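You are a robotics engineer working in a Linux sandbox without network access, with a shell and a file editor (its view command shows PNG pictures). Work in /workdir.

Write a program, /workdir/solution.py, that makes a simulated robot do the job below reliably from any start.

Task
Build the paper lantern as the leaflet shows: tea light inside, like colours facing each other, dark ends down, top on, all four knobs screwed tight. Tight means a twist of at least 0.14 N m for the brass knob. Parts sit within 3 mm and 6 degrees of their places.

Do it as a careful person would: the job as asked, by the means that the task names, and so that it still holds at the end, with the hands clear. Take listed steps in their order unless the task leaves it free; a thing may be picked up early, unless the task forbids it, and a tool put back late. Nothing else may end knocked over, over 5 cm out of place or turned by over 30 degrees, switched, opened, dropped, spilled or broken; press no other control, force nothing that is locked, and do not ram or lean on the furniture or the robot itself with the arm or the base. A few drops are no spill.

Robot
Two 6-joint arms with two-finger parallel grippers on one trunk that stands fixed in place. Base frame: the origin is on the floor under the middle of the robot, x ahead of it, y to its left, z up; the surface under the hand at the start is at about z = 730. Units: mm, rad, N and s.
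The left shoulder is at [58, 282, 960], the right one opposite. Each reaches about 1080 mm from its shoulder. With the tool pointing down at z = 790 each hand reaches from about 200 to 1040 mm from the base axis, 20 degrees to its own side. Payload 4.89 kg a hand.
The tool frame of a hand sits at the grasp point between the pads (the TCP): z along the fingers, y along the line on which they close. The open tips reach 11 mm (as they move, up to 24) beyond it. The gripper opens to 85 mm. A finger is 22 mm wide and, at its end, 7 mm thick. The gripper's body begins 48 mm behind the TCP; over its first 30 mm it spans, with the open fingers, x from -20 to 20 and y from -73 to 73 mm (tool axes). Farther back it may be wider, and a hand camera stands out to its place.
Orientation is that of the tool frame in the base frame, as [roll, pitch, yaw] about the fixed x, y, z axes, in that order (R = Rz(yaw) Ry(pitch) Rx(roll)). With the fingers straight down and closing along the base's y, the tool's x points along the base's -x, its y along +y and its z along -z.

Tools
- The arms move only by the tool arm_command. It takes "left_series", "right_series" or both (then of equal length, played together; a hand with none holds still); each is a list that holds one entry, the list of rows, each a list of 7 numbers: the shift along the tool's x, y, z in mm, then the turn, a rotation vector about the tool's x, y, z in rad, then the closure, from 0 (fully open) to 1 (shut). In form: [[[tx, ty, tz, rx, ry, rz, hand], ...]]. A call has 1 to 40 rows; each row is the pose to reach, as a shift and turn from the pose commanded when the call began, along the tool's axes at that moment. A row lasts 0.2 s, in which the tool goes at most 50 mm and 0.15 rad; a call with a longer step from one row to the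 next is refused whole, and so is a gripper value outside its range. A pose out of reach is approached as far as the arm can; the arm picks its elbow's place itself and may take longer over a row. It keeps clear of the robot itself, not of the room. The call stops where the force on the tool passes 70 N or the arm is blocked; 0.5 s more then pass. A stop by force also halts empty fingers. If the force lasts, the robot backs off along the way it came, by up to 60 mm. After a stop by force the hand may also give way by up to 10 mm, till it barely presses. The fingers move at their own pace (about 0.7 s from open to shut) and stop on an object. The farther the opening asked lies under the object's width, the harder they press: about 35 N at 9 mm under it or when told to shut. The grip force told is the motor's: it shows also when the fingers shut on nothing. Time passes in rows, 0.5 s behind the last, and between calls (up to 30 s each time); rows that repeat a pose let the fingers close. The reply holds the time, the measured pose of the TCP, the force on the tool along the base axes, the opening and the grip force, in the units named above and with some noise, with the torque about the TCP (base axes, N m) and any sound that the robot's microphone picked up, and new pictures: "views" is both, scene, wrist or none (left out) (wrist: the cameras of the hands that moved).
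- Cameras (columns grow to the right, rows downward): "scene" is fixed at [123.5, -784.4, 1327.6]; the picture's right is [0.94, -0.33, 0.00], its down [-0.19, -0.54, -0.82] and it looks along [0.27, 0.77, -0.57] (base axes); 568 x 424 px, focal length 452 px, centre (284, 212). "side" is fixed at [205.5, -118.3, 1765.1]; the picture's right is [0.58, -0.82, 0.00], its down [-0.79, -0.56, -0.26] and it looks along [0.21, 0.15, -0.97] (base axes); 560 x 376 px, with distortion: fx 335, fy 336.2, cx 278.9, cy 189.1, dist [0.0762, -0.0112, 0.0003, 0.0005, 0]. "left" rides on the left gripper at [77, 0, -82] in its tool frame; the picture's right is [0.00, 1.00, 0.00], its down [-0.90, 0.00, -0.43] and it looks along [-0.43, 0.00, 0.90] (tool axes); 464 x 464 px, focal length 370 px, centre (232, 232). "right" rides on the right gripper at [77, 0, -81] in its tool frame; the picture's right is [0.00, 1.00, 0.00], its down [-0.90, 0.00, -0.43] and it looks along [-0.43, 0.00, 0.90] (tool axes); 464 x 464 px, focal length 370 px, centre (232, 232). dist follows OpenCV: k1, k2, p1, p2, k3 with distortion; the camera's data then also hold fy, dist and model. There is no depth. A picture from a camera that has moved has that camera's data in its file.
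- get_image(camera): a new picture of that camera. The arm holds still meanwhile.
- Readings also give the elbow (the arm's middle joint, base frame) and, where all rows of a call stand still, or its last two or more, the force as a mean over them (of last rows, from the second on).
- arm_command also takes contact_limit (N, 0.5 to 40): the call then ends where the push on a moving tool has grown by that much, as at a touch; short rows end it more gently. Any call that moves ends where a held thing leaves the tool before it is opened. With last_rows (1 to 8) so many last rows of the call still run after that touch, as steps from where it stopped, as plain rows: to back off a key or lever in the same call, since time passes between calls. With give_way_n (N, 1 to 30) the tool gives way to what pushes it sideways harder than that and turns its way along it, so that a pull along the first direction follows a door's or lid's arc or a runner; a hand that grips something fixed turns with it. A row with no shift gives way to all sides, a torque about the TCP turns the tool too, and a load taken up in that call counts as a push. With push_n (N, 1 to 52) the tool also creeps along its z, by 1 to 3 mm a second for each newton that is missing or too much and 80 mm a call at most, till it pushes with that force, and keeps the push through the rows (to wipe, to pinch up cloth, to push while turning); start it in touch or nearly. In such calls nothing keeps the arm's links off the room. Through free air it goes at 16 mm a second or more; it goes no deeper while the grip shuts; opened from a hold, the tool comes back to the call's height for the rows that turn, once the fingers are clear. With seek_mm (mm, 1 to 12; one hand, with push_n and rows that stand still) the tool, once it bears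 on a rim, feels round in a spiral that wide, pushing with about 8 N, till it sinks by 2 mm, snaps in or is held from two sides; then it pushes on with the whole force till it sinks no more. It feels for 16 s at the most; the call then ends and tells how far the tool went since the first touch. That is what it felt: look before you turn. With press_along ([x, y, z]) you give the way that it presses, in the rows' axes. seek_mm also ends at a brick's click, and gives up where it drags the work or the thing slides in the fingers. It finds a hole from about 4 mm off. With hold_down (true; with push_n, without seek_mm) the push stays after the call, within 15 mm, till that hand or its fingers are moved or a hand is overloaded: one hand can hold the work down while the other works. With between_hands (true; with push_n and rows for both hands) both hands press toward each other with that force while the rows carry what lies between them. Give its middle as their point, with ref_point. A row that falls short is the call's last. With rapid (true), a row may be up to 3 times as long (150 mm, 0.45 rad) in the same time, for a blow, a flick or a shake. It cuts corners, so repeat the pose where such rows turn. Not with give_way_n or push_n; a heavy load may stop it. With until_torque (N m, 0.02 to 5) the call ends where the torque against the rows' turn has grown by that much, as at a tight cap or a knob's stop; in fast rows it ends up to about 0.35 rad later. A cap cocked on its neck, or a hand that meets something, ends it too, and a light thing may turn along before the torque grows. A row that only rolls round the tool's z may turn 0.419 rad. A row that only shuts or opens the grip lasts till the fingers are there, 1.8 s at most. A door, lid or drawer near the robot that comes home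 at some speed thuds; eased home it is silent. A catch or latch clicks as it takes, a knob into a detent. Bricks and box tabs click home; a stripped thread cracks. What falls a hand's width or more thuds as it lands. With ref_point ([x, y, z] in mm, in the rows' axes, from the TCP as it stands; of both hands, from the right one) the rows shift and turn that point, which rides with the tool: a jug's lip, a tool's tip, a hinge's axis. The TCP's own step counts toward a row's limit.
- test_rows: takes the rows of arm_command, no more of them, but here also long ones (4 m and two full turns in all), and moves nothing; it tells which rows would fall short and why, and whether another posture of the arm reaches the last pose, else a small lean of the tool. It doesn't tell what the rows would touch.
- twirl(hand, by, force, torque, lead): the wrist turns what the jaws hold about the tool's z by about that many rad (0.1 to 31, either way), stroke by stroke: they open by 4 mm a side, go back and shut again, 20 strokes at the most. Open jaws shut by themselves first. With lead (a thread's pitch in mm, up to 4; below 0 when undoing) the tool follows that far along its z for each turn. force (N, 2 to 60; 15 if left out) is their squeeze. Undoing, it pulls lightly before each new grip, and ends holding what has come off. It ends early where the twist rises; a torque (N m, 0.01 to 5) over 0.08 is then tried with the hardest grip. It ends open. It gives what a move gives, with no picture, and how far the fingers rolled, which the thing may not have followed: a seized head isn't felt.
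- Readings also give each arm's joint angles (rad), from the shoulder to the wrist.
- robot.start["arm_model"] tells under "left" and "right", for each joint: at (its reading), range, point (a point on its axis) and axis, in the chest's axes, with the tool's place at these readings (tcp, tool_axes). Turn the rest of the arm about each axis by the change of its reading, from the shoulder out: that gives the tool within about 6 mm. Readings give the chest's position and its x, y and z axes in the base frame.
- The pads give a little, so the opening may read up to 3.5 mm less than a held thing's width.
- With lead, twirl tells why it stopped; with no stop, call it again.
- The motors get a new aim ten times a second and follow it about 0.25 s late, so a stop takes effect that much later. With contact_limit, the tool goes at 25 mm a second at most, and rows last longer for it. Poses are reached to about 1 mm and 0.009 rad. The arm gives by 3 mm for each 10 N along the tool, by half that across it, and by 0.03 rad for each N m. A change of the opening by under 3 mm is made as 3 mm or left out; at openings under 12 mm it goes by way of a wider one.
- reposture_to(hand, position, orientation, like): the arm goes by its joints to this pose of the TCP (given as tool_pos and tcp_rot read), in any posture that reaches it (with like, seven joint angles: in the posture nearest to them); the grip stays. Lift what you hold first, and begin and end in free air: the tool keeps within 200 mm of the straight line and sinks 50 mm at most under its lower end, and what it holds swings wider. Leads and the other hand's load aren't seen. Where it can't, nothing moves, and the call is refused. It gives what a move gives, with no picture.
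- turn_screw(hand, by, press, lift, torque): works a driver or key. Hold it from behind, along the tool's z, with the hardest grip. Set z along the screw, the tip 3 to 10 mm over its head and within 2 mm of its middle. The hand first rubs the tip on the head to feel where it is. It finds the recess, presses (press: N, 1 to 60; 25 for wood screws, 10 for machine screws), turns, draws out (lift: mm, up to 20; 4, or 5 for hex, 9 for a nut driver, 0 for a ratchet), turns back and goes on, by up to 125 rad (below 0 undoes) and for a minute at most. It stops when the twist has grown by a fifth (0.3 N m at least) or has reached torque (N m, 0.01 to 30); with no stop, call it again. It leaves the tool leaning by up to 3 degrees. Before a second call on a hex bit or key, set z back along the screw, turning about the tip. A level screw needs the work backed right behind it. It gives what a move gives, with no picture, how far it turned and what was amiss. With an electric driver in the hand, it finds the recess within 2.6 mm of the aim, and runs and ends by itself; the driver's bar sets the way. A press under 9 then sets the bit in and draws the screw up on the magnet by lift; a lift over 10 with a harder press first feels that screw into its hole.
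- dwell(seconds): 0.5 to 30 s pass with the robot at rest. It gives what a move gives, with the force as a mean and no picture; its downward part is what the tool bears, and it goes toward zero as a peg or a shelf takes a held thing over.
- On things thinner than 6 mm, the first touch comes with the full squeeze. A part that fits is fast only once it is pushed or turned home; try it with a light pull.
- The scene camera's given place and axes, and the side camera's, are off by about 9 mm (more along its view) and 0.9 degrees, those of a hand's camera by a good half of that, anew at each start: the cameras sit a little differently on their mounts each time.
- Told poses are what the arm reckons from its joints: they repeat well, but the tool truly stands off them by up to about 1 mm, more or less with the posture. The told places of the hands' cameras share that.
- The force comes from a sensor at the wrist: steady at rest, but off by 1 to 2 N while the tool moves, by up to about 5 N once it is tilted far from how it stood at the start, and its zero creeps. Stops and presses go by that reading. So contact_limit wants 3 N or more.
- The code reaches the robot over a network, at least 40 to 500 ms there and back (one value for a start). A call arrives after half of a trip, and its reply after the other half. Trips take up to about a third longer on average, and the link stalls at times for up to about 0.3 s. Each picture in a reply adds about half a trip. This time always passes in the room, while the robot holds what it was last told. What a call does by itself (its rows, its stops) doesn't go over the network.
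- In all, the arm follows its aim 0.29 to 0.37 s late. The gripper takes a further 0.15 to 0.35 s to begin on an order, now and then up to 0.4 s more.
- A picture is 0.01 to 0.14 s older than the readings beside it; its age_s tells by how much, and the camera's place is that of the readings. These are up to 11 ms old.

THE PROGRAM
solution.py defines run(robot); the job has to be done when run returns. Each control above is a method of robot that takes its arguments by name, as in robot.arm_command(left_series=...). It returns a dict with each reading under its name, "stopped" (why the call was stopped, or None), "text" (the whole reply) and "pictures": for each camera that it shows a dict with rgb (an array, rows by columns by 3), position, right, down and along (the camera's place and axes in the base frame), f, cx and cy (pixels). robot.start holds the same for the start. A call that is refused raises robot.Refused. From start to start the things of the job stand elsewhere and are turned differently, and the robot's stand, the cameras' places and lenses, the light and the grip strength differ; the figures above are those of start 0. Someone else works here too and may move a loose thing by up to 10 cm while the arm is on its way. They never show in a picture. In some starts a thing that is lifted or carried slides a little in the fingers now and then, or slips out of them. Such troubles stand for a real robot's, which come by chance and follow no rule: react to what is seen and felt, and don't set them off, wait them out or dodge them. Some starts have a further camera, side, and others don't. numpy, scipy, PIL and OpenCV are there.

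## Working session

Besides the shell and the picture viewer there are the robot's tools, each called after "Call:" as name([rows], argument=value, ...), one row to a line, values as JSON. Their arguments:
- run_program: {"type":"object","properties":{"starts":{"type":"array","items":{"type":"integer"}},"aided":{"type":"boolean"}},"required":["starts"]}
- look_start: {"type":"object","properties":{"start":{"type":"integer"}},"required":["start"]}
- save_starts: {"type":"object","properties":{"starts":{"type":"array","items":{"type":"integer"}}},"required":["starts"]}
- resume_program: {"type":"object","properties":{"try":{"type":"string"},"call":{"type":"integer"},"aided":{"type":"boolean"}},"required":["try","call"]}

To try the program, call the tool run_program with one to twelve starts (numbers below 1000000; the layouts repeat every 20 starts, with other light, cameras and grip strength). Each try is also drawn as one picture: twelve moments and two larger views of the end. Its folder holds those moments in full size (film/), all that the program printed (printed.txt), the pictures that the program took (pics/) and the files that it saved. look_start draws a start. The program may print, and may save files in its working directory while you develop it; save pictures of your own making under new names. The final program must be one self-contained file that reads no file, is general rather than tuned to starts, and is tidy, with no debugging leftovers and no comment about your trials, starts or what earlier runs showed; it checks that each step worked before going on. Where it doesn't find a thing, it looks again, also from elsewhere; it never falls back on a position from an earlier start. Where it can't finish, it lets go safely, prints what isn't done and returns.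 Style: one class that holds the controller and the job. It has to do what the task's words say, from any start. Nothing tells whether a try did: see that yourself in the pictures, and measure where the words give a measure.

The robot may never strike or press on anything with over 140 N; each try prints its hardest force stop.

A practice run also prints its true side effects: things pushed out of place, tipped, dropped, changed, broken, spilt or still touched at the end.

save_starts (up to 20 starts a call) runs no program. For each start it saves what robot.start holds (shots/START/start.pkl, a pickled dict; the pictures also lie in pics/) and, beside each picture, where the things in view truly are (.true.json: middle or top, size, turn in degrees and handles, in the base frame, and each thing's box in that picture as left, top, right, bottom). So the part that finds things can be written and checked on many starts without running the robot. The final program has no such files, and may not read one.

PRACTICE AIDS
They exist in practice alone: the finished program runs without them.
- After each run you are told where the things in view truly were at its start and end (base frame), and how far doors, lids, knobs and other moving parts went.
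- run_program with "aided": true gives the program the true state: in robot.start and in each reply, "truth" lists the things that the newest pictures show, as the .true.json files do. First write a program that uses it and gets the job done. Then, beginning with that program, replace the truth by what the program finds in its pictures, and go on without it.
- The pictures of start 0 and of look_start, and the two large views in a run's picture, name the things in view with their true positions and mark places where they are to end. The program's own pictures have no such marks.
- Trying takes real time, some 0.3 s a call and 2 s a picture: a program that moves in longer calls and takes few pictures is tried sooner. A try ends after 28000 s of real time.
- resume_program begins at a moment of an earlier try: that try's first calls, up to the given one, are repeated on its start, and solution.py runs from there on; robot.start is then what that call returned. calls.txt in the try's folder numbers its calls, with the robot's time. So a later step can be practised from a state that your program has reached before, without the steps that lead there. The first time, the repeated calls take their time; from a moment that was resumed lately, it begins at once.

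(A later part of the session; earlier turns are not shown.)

```bash
cd /workdir; cat runs/005*/printed.txt | grep -v '^left_' | cut -c1-170
```

```text
go err [ 0.   0.  -0.2] [-3.6 -2.   0.4] t 2.6 F [0.5, -0.1, 0.2] None [0.04, 0.09, 0.02] 85.1 0.0
hold err [0.2 0.  0. ] [0.4 0.  0.6] t 4.1 F [0.5, 0.2, 0.0] [0.6, 0.03, 0.26] [-0.02, 0.09, 0.01] 85.1 0.0
hold err [0.1 0.  0. ] [0.4 0.  0.6] t 6.2 F [0.5, 0.1, 0.1] [0.57, 0.02, 0.23] [0.0, 0.09, 0.0] 85.1 0.0
ax0 0.3 err [-0.2  0.   0. ] [0.4 0.  0.6] t 7.3 F [0.3, 0.2, 0.1] None [-0.03, 0.05, 0.0] 85.1 0.0
ax0 0.3 err [-0.5  0.   0. ] [0.4 0.  0.6] t 8.4 F [0.4, 0.3, 0.1] None [-0.03, 0.08, 0.01] 85.1 0.0
ax0 0.3 err [ 0.3 -0.5  0.1] [0.4 0.  0.6] t 9.4 F [0.3, 0.1, 0.0] None [-0.01, 0.05, -0.01] 85.1 0.0
ax0 -0.3 err [ 0.6 -0.5  0. ] [0.4 0.  0.6] t 10.5 F [0.4, 0.0, 0.3] None [0.01, 0.07, 0.0] 85.1 0.1
ax0 -0.3 err [0.1 0.1 0.1] [0.4 0.  0.6] t 11.6 F [-0.1, 0.1, 0.4] None [-0.01, 0.0, 0.0] 85.1 0.1
ax0 -0.3 err [0.5 0.1 0.1] [0.4 0.  0.6] t 12.7 F [1.0, 0.1, 0.1] None [0.0, 0.15, 0.0] 85.1 0.1
ax0 -1 err [ 0.2 -0.2  0. ] [0.4 0.  0.6] t 13.7 F [0.5, -0.1, -0.2] None [0.03, 0.08, 0.0] 85.1 0.1
ax0 1 err [0.4 0.3 0. ] [0.4 0.  0.6] t 14.9 F [0.4, -0.2, -0.4] None [0.04, 0.07, 0.01] 85.1 0.1
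ax0 5 err [ 0.   0.  -0.1] [0.4 0.  0.6] t 15.9 F [0.2, 0.3, 0.2] None [-0.03, 0.04, 0.0] 85.1 0.0
ax0 -10 err [ 0.2 -0.2 -0.6] [0.4 0.  0.6] t 17.0 F [0.9, -0.6, -0.1] None [0.09, 0.14, 0.0] 85.1 0.1
ax0 5 err [ 0.8  0.4 -0.3] [0.4 0.  0.6] t 18.1 F [-0.1, 0.3, -0.3] None [-0.05, 0.01, 0.0] 85.1 0.2
ax0 50 err [ 0.  -0.1 -0.2] [0.4 2.  0.6] t 19.4 F [0.4, 0.1, 0.1] None [-0.02, 0.07, -0.01] 85.1 0.0
ax0 -50 err [-0.1 -0.2 -0.5] [-0.4 -3.  -0.4] t 20.7 F [0.8, 0.1, 0.0] None [0.01, 0.14, 0.0] 85.1 0.0
ax1 0.3 err [ 0.1 -0.5 -0.5] [-0.4 -0.   0.6] t 21.8 F [0.8, 0.0, 0.0] None [0.02, 0.14, 0.0] 85.1 0.0
ax1 0.3 err [ 0.6  0.1 -0.5] [-0.4 -0.   0.6] t 22.9 F [0.7, -0.5, -0.1] None [0.07, 0.11, -0.02] 85.1 0.0
ax1 0.3 err [ 0.6 -0.2 -0.5] [-0.4 -0.   0.6] t 23.9 F [0.4, -0.6, -0.2] None [0.09, 0.07, -0.01] 85.1 0.0
ax1 -0.3 err [ 0.6  0.  -0.5] [-0.4 -0.   0.6] t 25.0 F [0.8, -0.2, -0.2] None [0.05, 0.14, -0.01] 85.1 0.1
ax1 -0.3 err [ 0.6  0.4 -0.5] [-0.4 -0.   0.6] t 26.1 F [0.7, -0.2, -0.1] None [0.05, 0.12, -0.01] 85.1 0.0
ax1 -0.3 err [ 0.  -0.1 -0.4] [-0.4 -0.   0.6] t 27.2 F [0.6, 0.0, -0.2] None [0.02, 0.1, 0.0] 85.1 0.1
ax1 -1 err [ 0.9  0.4 -0.4] [-0.4 -0.   0.6] t 28.3 F [1.0, 0.0, 0.5] None [-0.01, 0.16, -0.01] 85.1 0.1
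ax1 1 err [ 0.   0.1 -0.4] [-0.4 -0.   0.6] t 29.4 F [0.5, -0.4, 0.3] None [0.07, 0.09, -0.02] 85.1 0.2
ax1 5 err [ 0.6 -0.5 -0.5] [-0.4 -0.   0.6] t 30.5 F [-0.2, -0.2, 0.5] None [0.04, 0.0, 0.0] 85.1 0.0
ax1 -10 err [ 0.2 -0.4 -0.4] [1.6 0.  0.6] t 31.5 F [0.1, 0.0, -0.4] None [0.01, 0.03, 0.0] 85.1 0.1
ax1 5 err [ 0.1  0.1 -0.2] [-0.4 -0.   0.6] t 32.6 F [-0.2, -0.1, -0.2] None [0.02, -0.02, 0.0] 85.1 0.0
ax1 50 err [ 0.   0.7 -0.1] [-3.6 -0.   0.6] t 33.9 F [0.5, -0.4, -0.1] None [0.09, 0.09, 0.0] 85.1 0.1
ax1 -50 err [ 0.6  0.4 -0.2] [3.6 0.  0.4] t 35.2 F [0.6, 0.4, -0.2] None [-0.05, 0.11, 0.01] 85.1 0.0
ax2 0.3 err [ 0.5  0.5 -0.7] [ 0.6 -0.  -0.4] t 36.3 F [0.5, -0.3, 0.1] None [0.04, 0.09, 0.01] 85.1 0.1
ax2 0.3 err [ 0.3  0.  -0.1] [ 0.6 -0.  -0.4] t 37.4 F [0.4, -0.3, -0.4] None [0.05, 0.08, 0.0] 85.1 0.1
ax2 0.3 err [ 0.3  0.  -0.4] [ 0.6 -0.  -0.4] t 38.5 F [0.4, -0.1, 0.1] None [0.02, 0.08, -0.01] 85.1 0.1
ax2 -0.3 err [ 0.3  0.  -0.1] [ 0.6 -0.  -0.4] t 39.6 F [0.6, 0.2, -0.2] None [-0.02, 0.1, 0.0] 85.1 0.1
ax2 -0.3 err [0.3 0.  0.2] [ 0.6 -0.  -0.4] t 40.7 F [0.5, 0.0, -0.4] None [-0.01, 0.1, -0.01] 85.1 0.0
ax2 -0.3 err [ 0.3 -0.2 -0.5] [ 0.6 -0.  -0.4] t 41.7 F [0.8, -0.2, 0.5] None [0.02, 0.13, 0.0] 85.1 0.0
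ax2 -1 err [ 0.1 -0.1 -0.4] [ 0.6 -0.  -0.4] t 42.8 F [1.0, 0.3, 0.3] None [-0.03, 0.16, 0.0] 85.1 0.0
ax2 1 err [ 0.1 -0.2 -0.4] [ 0.6 -0.  -0.4] t 43.9 F [0.3, 0.4, 0.5] None [-0.05, 0.07, -0.01] 85.1 0.0
ax2 5 err [ 0.1 -0.2 -0.4] [ 0.6 -0.  -0.4] t 45.0 F [-0.1, 0.8, 0.1] None [-0.1, -0.01, 0.01] 85.1 0.2
ax2 -10 err [ 0.1 -0.1 -0.6] [ 0.6 -0.  -0.4] t 46.1 F [1.0, 0.1, -0.3] None [-0.01, 0.16, 0.01] 85.1 0.0
ax2 5 err [0.3 0.1 0.1] [ 0.6 -1.  -0.4] t 47.1 F [-0.2, 0.0, -0.9] None [0.01, -0.02, 0.0] 85.1 0.1
ax2 50 err [ 0.  -0.1 -0.5] [ 0.6 -1.  -0.4] t 48.4 F [0.5, 0.2, 0.5] None [-0.03, 0.08, -0.02] 85.1 0.0
ax2 -50 err [0.2 0.2 0.2] [ 0.6 -0.  -0.4] t 49.7 F [0.0, 0.0, -0.2] None [0.01, 0.01, 0.0] 85.1 0.1
yaw 0.005 err [0.1 0.2 0.3] [ 0.6  0.  -5.4] t 50.8 F [-0.2, 0.0, -0.2] None [0.01, -0.02, 0.01] 85.1 0.1
yaw 0.005 err [0.1 0.2 0.3] [-0.6 -0.  -1.4] t 51.9 F [-0.1, 0.2, -0.2] None [-0.01, -0.02, 0.0] 85.1 0.1
yaw -0.005 err [0.1 0.2 0.3] [-0.6 -0.   3.6] t 52.9 F [0.3, 0.1, -0.2] None [0.0, 0.05, -0.01] 85.1 0.1
yaw -0.005 err [0.1 0.2 0.3] [0.6 0.  0.4] t 54.0 F [0.8, 0.1, 0.0] None [-0.02, 0.11, 0.01] 85.1 0.0
yaw 0.1 err [0.1 0.2 0.4] [-0.6 -0.1 -4.4] t 55.1 F [0.6, -0.3, -0.3] None [0.04, 0.1, 0.0] 85.1 0.0
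yaw -0.1 err [0.1 0.2 0.4] [-0.6  0.  -0.4] t 56.2 F [0.6, -0.1, -0.2] None [0.01, 0.11, -0.01] 85.1 0.1
yaw 1.5 err [ 0.2  0.4 -0.1] [ 2.1  1.4 -0.4] t 59.3 F [0.2, -0.4, 0.5] None [0.06, 0.04, 0.0] 85.1 0.0
yaw -1.5 err [0.1 0.5 0.1] [-0.4 -2.   1.6] t 62.4 F [0.6, -0.3, -0.2] None [0.06, 0.09, 0.0] 85.1 0.1
yaw -1.5 err [0.3 0.6 0.4] [-2.   0.3 -3.6] t 65.5 F [0.4, 0.3, 0.3] None [-0.05, 0.08, 0.0] 85.1 0.1
yaw 1.5 err [ 0.1  0.6 -0.2] [ 1.6 -4.  -1.6] t 68.5 F [0.6, -0.1, -0.2] None [0.02, 0.11, 0.0] 85.1 0.0
g 0.1 err [ 0.   0.6 -0.1] [-0.6 -4.  -3.6] t 70.0 F [0.5, 0.2, -0.1] [0.28, 0.12, -0.39] [-0.01, 0.08, 0.0] 77.2 0.1
g 0.2 err [ 0.   0.6 -0.1] [ 1.6 -4.  -3.6] t 71.5 F [0.2, 0.1, -0.4] [0.27, 0.15, -0.37] [-0.01, 0.05, 0.0] 68.3 0.0
g 0.3 err [ 0.   0.7 -0.1] [ 1.6 -4.  -3.6] t 72.8 F [0.1, -0.1, -0.2] [0.22, 0.15, -0.34] [0.02, 0.03, 0.01] 59.1 0.0
g 0.4 err [ 0.   0.7 -0.1] [-0.6 -4.  -3.6] t 74.3 F [0.1, -0.3, -0.4] [0.2, 0.13, -0.35] [0.05, 0.03, 0.0] 51.2 0.0
g 0.5 err [ 0.   0.7 -0.1] [ 1.6 -4.  -3.6] t 75.8 F [0.2, 0.1, -0.3] [0.22, 0.05, -0.35] [-0.02, 0.04, 0.0] 42.2 0.0
g 0.6 err [ 0.   0.7 -0.1] [ 1.6 -4.  -3.6] t 77.3 F [0.6, 0.3, -0.4] [0.19, -0.04, -0.3] [-0.03, 0.1, 0.0] 34.3 0.1
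g 0.7 err [ 0.   0.7 -0.1] [ 1.6 -4.  -3.6] t 78.7 F [0.4, 0.1, -0.1] [0.23, -0.04, -0.33] [0.0, 0.08, 0.0] 25.1 0.0
g 0.8 err [ 0.   0.6 -0.1] [-0.6 -4.  -3.6] t 80.0 F [0.6, -0.2, -0.7] [0.22, -0.07, -0.32] [0.03, 0.1, 0.01] 17.2 0.0
g 0.85 err [ 0.   0.6 -0.1] [ 1.6 -4.  -3.6] t 81.3 F [0.1, 0.5, -0.4] [0.19, -0.05, -0.34] [-0.06, 0.03, 0.01] 13.2 0.0
g 0.9 err [ 0.   0.7 -0.1] [ 1.6 -4.  -3.6] t 82.7 F [0.1, 0.1, -0.4] [0.24, -0.05, -0.37] [-0.01, 0.03, 0.0] 8.2 0.0
g 0.95 err [ 0.   0.6 -0.1] [ 1.6 -4.  -3.6] t 84.6 F [0.0, -0.3, -0.2] [0.2, -0.02, -0.34] [0.05, 0.02, 0.0] 5.3 0.1
g 1 err [ 0.   0.7 -0.1] [ 1.6 -4.  -3.6] t 85.9 F [0.2, 0.2, -0.4] [0.22, 0.01, -0.28] [-0.02, 0.05, 0.0] 0.0 34.5
g 0.9 err [ 0.   0.7 -0.1] [ 1.6 -4.  -3.6] t 87.4 F [0.0, 0.0, -0.2] [0.18, 0.04, -0.33] [0.01, 0.02, 0.0] 7.9 0.0
g 0.8 err [ 0.   0.7 -0.1] [ 1.6 -4.  -3.6] t 88.9 F [0.1, 0.1, -0.4] [0.22, 0.02, -0.32] [0.0, 0.03, 0.0] 16.8 0.0
g 0.5 err [ 0.   0.7 -0.1] [-0.6 -4.  -3.6] t 90.3 F [0.6, -0.1, -0.6] [0.24, 0.03, -0.35] [0.03, 0.1, 0.0] 42.9 0.0
g 0 err [ 0.   0.7 -0.1] [ 1.6 -4.  -3.6] t 92.7 F [0.5, -0.2, -0.5] [0.27, 0.01, -0.33] [0.04, 0.09, -0.01] 85.1 0.1
slow err [ 0.4 -0.2 -0.2] [-0.6 -4.  -3.6] t 97.6 F [0.3, -0.7, 0.1] None [0.11, 0.05, 0.0] 85.1 0.0
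t: 97.6
right_tool_pos: [420.4, -100.2, 879.8]
right_tcp_rot: [-3.141, 0.004, 3.138]
right_contact_force: [0.3, -0.7, 0.1]
right_torque: [0.11, 0.05, 0.0]
right_grip_width: 85.1
right_grasp_force: 0.0
right_joint angles: [0.445, 0.159, 0.0, 2.131, 2.292, 1.571, 0.449]
right_elbow: [117.9, -385.1, 1380.2]
right joints allow a turn about the tool's z of: [2.618, -3.491]
chest position: [-0.1, -0.1, 960.1]
chest axes: [[1.0, 0.0, 0.0], [0.0, 1.0, 0.0], [0.0, 0.0, 1.0]]
go err [0.3 0.5 0.2] [-0.6 -4.  -3.6] t 101.3 F [-0.4, -0.6, -0.2] None [0.09, -0.05, 0.0] 85.1 0.1
go err [0.8 0.  0.1] [-0.6 -2.  -3.6] t 104.0 F [0.6, -0.7, 0.0] None [0.11, 0.09, 0.0] 0.0 36.4
STOP stopped in row 11 (right hand): the force on the tool changed by as much as was asked; the commanded pose now lies on the row's line, as far along as the tool got
touch err [0. 0. 0.] [0. 0. 0.] t 106.9 F [0.3, 0.3, 0.9] None [-0.02, 0.03, 0.01] 0.0 35.9
hold err [0. 0. 0.] [0. 0. 0.] t 108.6 F [0.1, 0.0, 0.4] [0.27, 0.0, 0.49] [0.0, 0.03, 0.0] 0.0 36.2
push err [0. 0. 1.] [0. 0. 0.] t 110.3 F [0.1, 0.4, 2.8] [-0.15, 0.13, 2.87] [-0.04, 0.1, 0.0] 0.0 36.8
push err [0. 0. 2.] [0. 0. 0.] t 112.0 F [-0.9, 0.2, 5.6] [-0.75, 0.38, 5.39] [0.02, 0.06, 0.01] 0.0 36.5
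push err [0.  0.1 3. ] [0. 0. 0.] t 113.7 F [-1.4, 0.5, 7.8] [-1.34, 0.55, 7.86] [0.0, 0.1, 0.01] 0.0 36.2
push err [0.  0.1 4. ] [0. 0. 0.] t 115.4 F [-2.1, 0.9, 10.1] [-1.96, 0.74, 10.32] [-0.02, 0.1, 0.02] 0.0 36.5
back err [0. 0. 2.] [0. 0. 0.] t 117.1 F [-0.8, 0.2, 5.7] [-0.87, 0.37, 5.57] [0.02, 0.07, 0.0] 0.0 35.8
back err [-0.1  0.1  0. ] [0. 0. 0.] t 118.8 F [0.2, -0.1, 0.4] [0.35, -0.09, 0.63] [-0.01, 0.05, 0.01] 0.0 36.3
back err [-0.2  0.2  0.2] [0. 0. 0.] t 120.5 F [0.0, -0.1, 0.4] [-0.05, -0.04, 0.43] [0.02, 0.02, 0.0] 0.0 36.2
back err [-0.6  0.3  0.4] [0. 0. 0.] t 122.2 F [0.4, 0.8, -0.4] [0.28, 0.47, -0.08] [-0.1, 0.08, -0.01] 0.0 36.3
go err [-0.9 -0.3  0.1] [0. 0. 0.] t 123.8 F [0.7, -0.3, 0.0] [0.49, 0.16, -0.32] [0.05, 0.12, -0.01] 20.8 0.1
STOP stopped in row 14 (right hand): the force on the tool changed by as much as was asked; the commanded pose now lies on the row's line, as far along as the tool got
touch err [0. 0. 0.] [0. 0. 0.] t 127.3 F [-0.1, 0.1, 0.6] None [-0.03, 0.02, 0.0] 20.8 0.0
hold err [0. 0. 0.] [0. 0. 0.] t 129.0 F [0.0, 0.6, 0.4] [0.15, 0.27, 0.28] [-0.1, 0.04, -0.01] 20.8 0.1
go err [-0.4  0.5  0.3] [0. 0. 0.] t 130.7 F [0.5, 0.3, -0.1] [0.15, 0.26, -0.39] [-0.04, 0.09, -0.01] 38.0 0.0
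STOP stopped in row 15 (right hand): the force on the tool changed by as much as was asked; the commanded pose now lies on the row's line, as far along as the tool got
touch err [0. 0. 0.] [0. 0. 0.] t 134.6 F [-0.1, 0.2, 0.2] None [-0.03, -0.01, 0.0] 38.0 0.0
hold err [0. 0. 0.] [0. 0. 0.] t 136.2 F [0.2, 0.7, 0.3] [0.07, 0.51, 0.36] [-0.1, 0.04, -0.01] 38.0 0.1
go err [-0.2 -0.2 -0.2] [0. 0. 0.] t 137.9 F [0.5, 0.7, -0.1] [0.36, 0.64, 0.04] [-0.09, 0.09, -0.02] 60.1 0.0
STOP stopped in row 18 (right hand): the force on the tool changed by as much as was asked; the commanded pose now lies on the row's line, as far along as the tool got
touch err [0. 0. 0.] [0. 0. 0.] t 142.4 F [0.1, -0.1, 0.2] None [0.03, 0.03, -0.01] 60.1 0.1
hold err [0. 0. 0.] [0. 0. 0.] t 144.1 F [0.5, -0.1, 0.5] [0.22, -0.06, 0.42] [0.02, 0.07, 0.0] 60.1 0.0
go err [-0.1 -0.3 -0.7] [0. 0. 0.] t 145.8 F [0.3, -0.1, -0.1] [0.33, 0.38, 0.03] [0.01, 0.06, -0.02] 84.8 0.1
STOP stopped in row 28 (right hand): the force on the tool changed by as much as was asked; the commanded pose now lies on the row's line, as far along as the tool got
touch err [0. 0. 0.] [0. 0. 0.] t 152.0 F [0.7, 0.3, 0.1] None [-0.07, 0.1, 0.01] 84.8 0.5
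hold err [0. 0. 0.] [0. 0. 0.] t 153.7 F [0.6, 0.2, -0.2] [0.41, 0.27, 0.02] [-0.04, 0.1, 0.01] 84.8 0.1
dict_keys(['stopped', 'text', 't', 'left_tool_pos', 'left_tcp_rot', 'left_contact_force', 'left_torque', 'left_grip_width', 'left_grasp_force', 'left_joint angles', 'left
```

```bash
cd /workdir; mkdir -p src; cat > src/a_head.py <<'EOF'
"""Builds the paper lantern: tea light, posts, panels, top and knobs, in the leaflet's order.

Units are mm, rad and N. Poses are 4x4 matrices. Parts are found by fitting their edges in the
pictures of the hand cameras, whose mounts are calibrated at the start of each run.
"""
from types import SimpleNamespace as Record

import cv2
import numpy as np
from scipy.spatial.transform import Rotation

EOF
cat > src/b_geom.py <<'EOF'

# ---------------------------------------------------------------------------------------- poses

def pose(position=(0, 0, 0), turn=(0, 0, 0)):
    """Pose from a position and a rotation vector."""
    result = np.eye(4)
    result[:3, :3] = cv2.Rodrigues(np.array(turn, float))[0]
    result[:3, 3] = position
    return result


def shift(x=0.0, y=0.0, z=0.0):
    return pose((x, y, z))


def spin(x=0.0, y=0.0, z=0.0):
    return pose(turn=(x, y, z))


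def upright(x, y, z, yaw=0.0):
    return pose((x, y, z), (0, 0, yaw))


def inverse(frame):
    result = np.eye(4)
    result[:3, :3] = frame[:3, :3].T
    result[:3, 3] = -frame[:3, :3].T @ frame[:3, 3]
    return result


def apply(frame, points):
    return np.asarray(points, float) @ frame[:3, :3].T + frame[:3, 3]


def turn_of(frame):
    return Rotation.from_matrix(frame[:3, :3]).as_rotvec()


def yaw_of(frame):
    return np.arctan2(frame[1, 0], frame[0, 0])


def wrap(angle, period=2 * np.pi):
    return (angle + period / 2) % period - period / 2


def length(vector):
    return np.linalg.norm(vector, axis=-1)


def unit(vector):
    return vector / (length(vector)[..., None] + 1e-12)


# --------------------------------------------------------------------------------- edge models

def path(corners, step=3.0, trim=1.0):
    """Points along a polyline, as rows of position and direction."""
    corners = np.array(corners, float)
    rows = []
    for a, b in zip(corners[:-1], corners[1:]):
        span = length(b - a)
        count = max(1, round((span - 2 * trim) / step))
        along = trim + (np.arange(count) + 0.5) * (span - 2 * trim) / count
        way = (b - a) / span
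        rows.append(np.hstack([a + along[:, None] * way, np.tile(way, (count, 1))]))
    return np.vstack(rows)


def rectangle(half_x, half_y, z, at=(0, 0), **spacing):
    signs = [(1, 1), (-1, 1), (-1, -1), (1, -1), (1, 1)]
    return path([(at[0] + i * half_x, at[1] + j * half_y, z) for i, j in signs], **spacing)


def circle(radius, z, at=(0, 0), count=16):
    angle = np.arange(count) * 2 * np.pi / count
    cos, sin = np.cos(angle), np.sin(angle)
    return np.column_stack([at[0] + radius * cos, at[1] + radius * sin, z + 0 * cos, -sin, cos, 0 * cos])


def lathe(profile, at=(0, 0)):
    """Surface points of a convex turned shape, from its (radius, height) profile."""
    return np.vstack([circle(radius, z, at, 36)[:, :3] for radius, z in profile])


def block(half_x, half_y, low, high, at=(0, 0)):
    return np.array([[at[0] - half_x, at[1] - half_y, low], [at[0] + half_x, at[1] + half_y, high]], float)


def model(edges=(), hulls=(), blocks=(), marks=None, period=np.pi / 2):
    """A part: sharp edges, convex shapes seen by their outline, blocks that hide what is behind
    them, the level edges by which it is searched for, and the turn after which it looks the same."""
    edges = np.vstack([np.zeros((0, 6)), *edges])
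    return Record(edges=edges, hulls=list(hulls), blocks=list(blocks), period=period,
                  marks=edges if marks is None else np.vstack(marks))

EOF
cat > src/d_vision.py <<'EOF'

# -------------------------------------------------------------------------------------- vision

# Brightness and two colour differences; colour counts more, since shadows hardly change it.
OPPONENT = np.array([[0.3, 0.5, 0.2], [1.2, -1.2, 0.0], [0.45, 0.45, -0.9]], np.float32)


def make_shot(picture, tool, opening, mount_fix):
    """A hand camera's picture with its pose and the blocks of the fingers in front of it."""
    told = np.eye(4)
    axes = np.column_stack([picture["right"], picture["down"], picture["along"]])
    told[:3, :3] = Rotation.from_matrix(axes).as_matrix()
    told[:3, 3] = picture["position"]
    rgb = np.asarray(picture["rgb"], np.float32)
    return Record(rgb=rgb, image=cv2.GaussianBlur(rgb @ OPPONENT.T, (0, 0), 0.6), told=told,
                  camera=told @ mount_fix, f=picture["f"], tool=tool,
                  centre=np.array([picture["cx"], picture["cy"]]) - 0.5,
                  screens=[(tool, finger_blocks(opening))])


def project(shot, points):
    local = apply(inverse(shot.camera), points)
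    return shot.centre + shot.f * local[..., :2] / np.maximum(local[..., 2:], 1.0)


def on_plane(shot, pixels, z):
    """Where the rays through these pixels meet the level plane at height z."""
    flat = (np.asarray(pixels, float) - shot.centre) / shot.f
    rays = np.concatenate([flat, np.ones_like(flat[..., :1])], -1) @ shot.camera[:3, :3].T
    eye = shot.camera[:3, 3]
    return eye + rays * (z - eye[2]) / np.minimum(rays[..., 2:], -1e-3)


def sample(image, pixels):
    grid = np.asarray(pixels, np.float32)
    flat = grid.reshape(-1, grid.shape[-2], 2)
    values = cv2.remap(image, flat, None, cv2.INTER_LINEAR, borderMode=cv2.BORDER_REPLICATE)
    return values.reshape(grid.shape[:-1] + image.shape[2:])


def visible(shot, points, screens=(), border=4):
    """Which points lie in the picture with no block between them and the camera."""
    pixels = project(shot, points)
    size = np.array(shot.rgb.shape[1::-1])
    seen = np.all((pixels > border) & (pixels < size - 1 - border), axis=1)
    seen &= apply(inverse(shot.camera), points)[:, 2] > 20
    for frame, blocks in [*shot.screens, *screens]:
        into = inverse(frame)
        eye = apply(into, shot.camera[:3, 3])
        rays = apply(into, points) - eye
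        reach = 1 - 0.3 / length(rays)
        rays[np.abs(rays) < 1e-9] = 1e-9
        for corners in blocks:
            a, b = (corners[0] + 0.1 - eye) / rays, (corners[1] - 0.1 - eye) / rays
            enter, leave = np.minimum(a, b).max(1), np.maximum(a, b).min(1)
            seen &= ~((enter < leave) & (enter < reach) & (leave > 0))
    return seen


def outline(shot, frame, hull, step=4.0):
    """Points, about step pixels apart, on the outline of a convex shape, in the shape's frame."""
    pixels = project(shot, apply(frame, hull)).astype(np.float32)
    order = cv2.convexHull(pixels, returnPoints=False).ravel()
    order = np.append(order, order[0])
    run = np.concatenate([[0], np.cumsum(length(np.diff(pixels[order], axis=0)))])
    places = np.linspace(0, run[-1], int(np.clip(run[-1] / step, 16, 120)), endpoint=False)
    side = np.clip(np.searchsorted(run, places, "right") - 1, 0, len(order) - 2)
    part = (places - run[side]) / np.maximum(run[side + 1] - run[side], 1e-6)
    a, b = hull[order[side]], hull[order[side + 1]]
    return np.hstack([a + part[:, None] * (b - a), unit(b - a)])


def edges_in_view(shot, part, frame, screens=()):
    edges = np.vstack([part.edges, *(outline(shot, frame, hull) for hull in part.hulls)])
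    return edges[visible(shot, apply(frame, edges[:, :3]), [(frame, part.blocks), *screens])]


def match_edges(shot, part, frame, reach, screens=()):
    """For each model edge point in view, the picture edge that lies within reach pixels of it."""
    edges = edges_in_view(shot, part, frame, screens)
    points = apply(frame, edges[:, :3])
    pixels = project(shot, points)
    along = unit(project(shot, points + 0.2 * edges[:, 3:] @ frame[:3, :3].T) - pixels)
    across = along[:, ::-1] * (1, -1)
    if not len(edges):
        return Record(points=points, pixels=pixels, across=across, weight=np.zeros(0), offset=np.zeros(0))
    steps = np.arange(-np.ceil(reach) - 1.5, np.ceil(reach) + 1.6, 0.5)
    line = pixels[:, None] + steps[None, :, None] * across[:, None]
    profile = sum(sample(shot.image, line + k * along[:, None]) for k in (-1.2, 0, 1.2)) / 3
    slope = length(profile[:, 2:] - profile[:, :-2]) / (profile[:, :, 0].mean(1, keepdims=True) + 25)
    left, middle, right = slope[:, :-2], slope[:, 1:-1], slope[:, 2:]
    places = steps[2:-2] + 0.25 * (right - left) / np.maximum(2 * middle - left - right, 1e-6)
    strength = np.where((middle >= left) & (middle > right), middle, 0)
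    best = np.argmax(np.sqrt(strength) * np.exp(-np.minimum(places / reach, 9) ** 2), axis=1)
    rows = np.arange(len(edges))
    weight = np.clip((strength[rows, best] - 0.02) / 0.04, 0, 1)
    offset = np.where(weight > 0, places[rows, best], 0)
    return Record(points=edges[:, :3], pixels=pixels + offset[:, None] * across, across=across,
                  weight=weight, offset=offset)


def misfit(shot, frame, match):
    return np.sum((project(shot, apply(frame, match.points)) - match.pixels) * match.across, axis=1)


def adjust(scene, spread, reach=6.0):
    """Fits parameters to the pictures' edges, by reweighted least squares from coarse to fine.

    scene(values) lists (shot, part, frame, screens); spread is each value's expected size.
    Gives the values, the share of the model's edges that were met, their number and the covariance.
    """
    spread = np.asarray(spread, float)
    values = np.zeros(len(spread))
    normal = np.eye(len(spread))
    reaches = [r for r in (12.0, 8.0, 5.5, 3.5) if r <= reach * 1.1] + [2.5, 1.8, 1.5]
    for now in reaches:
        matches = [match_edges(*view[:3], now, view[3]) for view in scene(values * spread)]
        weight = np.concatenate([match.weight for match in matches])

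        def errors(at):
            return np.concatenate([misfit(view[0], view[2], match)
                                   for view, match in zip(scene(at * spread), matches)])

        error = errors(values)
        slopes = np.column_stack([(errors(values + 1e-3 * way) - error) / 1e-3 for way in np.eye(len(spread))])
        step = np.zeros(len(spread))
        for width in (now, now / 2, now / 3, now / 4):
            trust = weight / (1 + ((error + slopes @ step) / width) ** 2) ** 2
            normal = slopes.T @ (slopes * trust[:, None]) + np.eye(len(spread))
            step = -np.linalg.solve(normal, slopes.T @ (trust * error) + values)
        values += step
    met = np.sum(weight * (np.abs(errors(values)) < 0.9))
    return Record(values=values * spread, support=met / max(len(weight), 1), count=met,
                  sigma=np.sqrt(np.diag(np.linalg.inv(normal))) * spread)


def fit(shots, part, frame, spread, reach=6.0, screens=()):
    """Refines a part's pose. spread says how far it may be off along and about its own axes."""
    spread = np.asarray(spread, float)
    free = np.flatnonzero(spread)

    def moved(values):
        change = np.zeros(6)
        change[free] = values
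        return frame @ pose(change[:3], change[3:])

    result = adjust(lambda values: [(shot, part, moved(values), screens) for shot in shots], spread[free], reach)
    result.frame = moved(result.values)
    return result

EOF
cat > dev.py <<'EOF'
import pickle, glob, cv2, numpy as np, sys, time
from scipy.spatial.transform import Rotation
def load_src(*names):
    g={}
    exec('\n'.join(open(f).read() for f in sorted(glob.glob('/workdir/src/[a-e]_*.py'))), g)
    return g
G=load_src(); globals().update({k:v for k,v in G.items() if not k.startswith('__')})
np.set_printoptions(precision=3, suppress=True, linewidth=170)
def tool_of(r,h):
    T=np.eye(4); T[:3,:3]=Rotation.from_euler('xyz',r[h+'_tcp_rot']).as_matrix(); T[:3,3]=r[h+'_tool_pos']; return T
def old_shot(path,h='right',fix=np.eye(4)):
    r,pic=pickle.load(open(path,'rb'))
    return make_shot(pic,tool_of(r,h),r[h+'_grip_width'],fix)
def draw(shot, items, sc=2, crop=None):
    im=cv2.resize(np.clip(shot.rgb,0,255).astype(np.uint8)[:,:,::-1],None,fx=sc,fy=sc,interpolation=cv2.INTER_CUBIC)
    allp=[]
    for it in items:
        part,frame=it[:2]; screens=it[2] if len(it)>2 else ()
        m=match_edges(shot,part,frame,1.5,screens)
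        if not len(m.weight): continue
        px=project(shot,apply(frame,m.points)); allp.append(px)
        for p,w,o in zip(px,m.weight,m.offset):
            cv2.circle(im,tuple(int(v) for v in ((p+0.5)*sc-0.5)*16),12,(0,255,0) if w>0.3 and abs(o)<0.9 else (0,0,255),-1,cv2.LINE_AA,4)
    if crop and allp:
        c=(np.vstack(allp).min(0)+np.vstack(allp).max(0))/2*sc
        im=cv2.getRectSubPix(im,(crop,crop),tuple(map(float,np.round(c)+0.5)))
    return im
def sheet(ims,cols,path='/workdir/v/a.png'):
    H=max(i.shape[0] for i in ims);W=max(i.shape[1] for i in ims)
    ims=[cv2.copyMakeBorder(i,0,H-i.shape[0],0,W-i.shape[1],0) for i in ims]
    while len(ims)%cols: ims.append(ims[0]*0)
    cv2.imwrite(path,np.vstack([np.hstack(ims[i:i+cols]) for i in range(0,len(ims),cols)]))
def ortho(shot,frame,half,res):
    g=np.arange(-half,half,res)+res/2
    P=np.stack([*np.meshgrid(g,-g),np.zeros((len(g),len(g)))],-1)
    return cv2.remap(shot.rgb,project(shot,apply(frame,P)).astype(np.float32),None,cv2.INTER_CUBIC).clip(0,255).astype(np.uint8)[:,:,::-1].copy()
EOF
cat > src/c_parts.py <<'EOF'
def tip_depth(opening):
    """How far the finger tips reach beyond the TCP."""
    return np.sqrt(57.0 ** 2 - (opening / 2 - 6.3) ** 2) - 33.0


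def finger_blocks(opening):
    tip = tip_depth(opening)
    return [block(half_x, half_y, low, high, (0, side * (opening / 2 + half_y - 0.5)))
            for side in (-1, 1)
            for half_x, half_y, low, high in ((12, 4.5, tip - 39, tip + 1), (10, 8, tip - 39, tip - 5),
                                              (19, 16, -90, tip - 37))]
EOF
cat > g1.py <<'EOF'
from dev import *
from copy import copy
C=[(50,50),(-50,50),(-50,-50),(50,-50)]
def top(th,w,r,out=68):
    return model([rectangle(out,out,th,trim=3),rectangle(w,w,th,trim=3)]+[circle(r,th,c,12) for c in C],blocks=[block(58,9,th,48)])
shots=[old_shot(f'runs/004_start4/x_top{i}.pkl') for i in range(9)]
# per-shot free pose of camera relative to part
F0=upright(646,103,730,np.radians(-83))
ims=[]; fr=[]
for s in shots:
    r=fit([s],top(7,35,3.2),F0,[10,10,10,.02,.02,.03],12)
    r=fit([s],top(7,35,3.2),r.frame,[10,10,10,.05,.05,.03],4)
    print(r.frame[:3,3],turn_of(inverse(F0)@r.frame),r.support); fr.append(r.frame)
    ims.append(draw(s,[(top(7,35,3.2),r.frame)],2,600))
sheet(ims[:6],3)
EOF
python3 g1.py
```

```text
[651.578  99.481 726.613] [ 0.001 -0.001 -0.007] 0.8797877
[648.198  98.471 731.504] [ 0.067 -0.016 -0.017] 0.5163076
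[651.172 108.362 729.077] [ 0.004  0.009 -0.008] 0.72280407
[643.266 109.356 730.383] [-0.014 -0.005 -0.005] 0.82119787
[650.396 108.342 726.286] [-0.006  0.013 -0.007] 0.841895
[645.356  95.778 729.095] [ 0.    -0.011 -0.008] 0.7302646
[644.892  96.47  726.962] [-0.007 -0.008 -0.007] 0.8247992
[639.982 100.904 730.164] [-0.019 -0.001 -0.009] 0.7993907
[653.088 100.32  730.623] [ 0.009 -0.001 -0.008] 0.8509491
```

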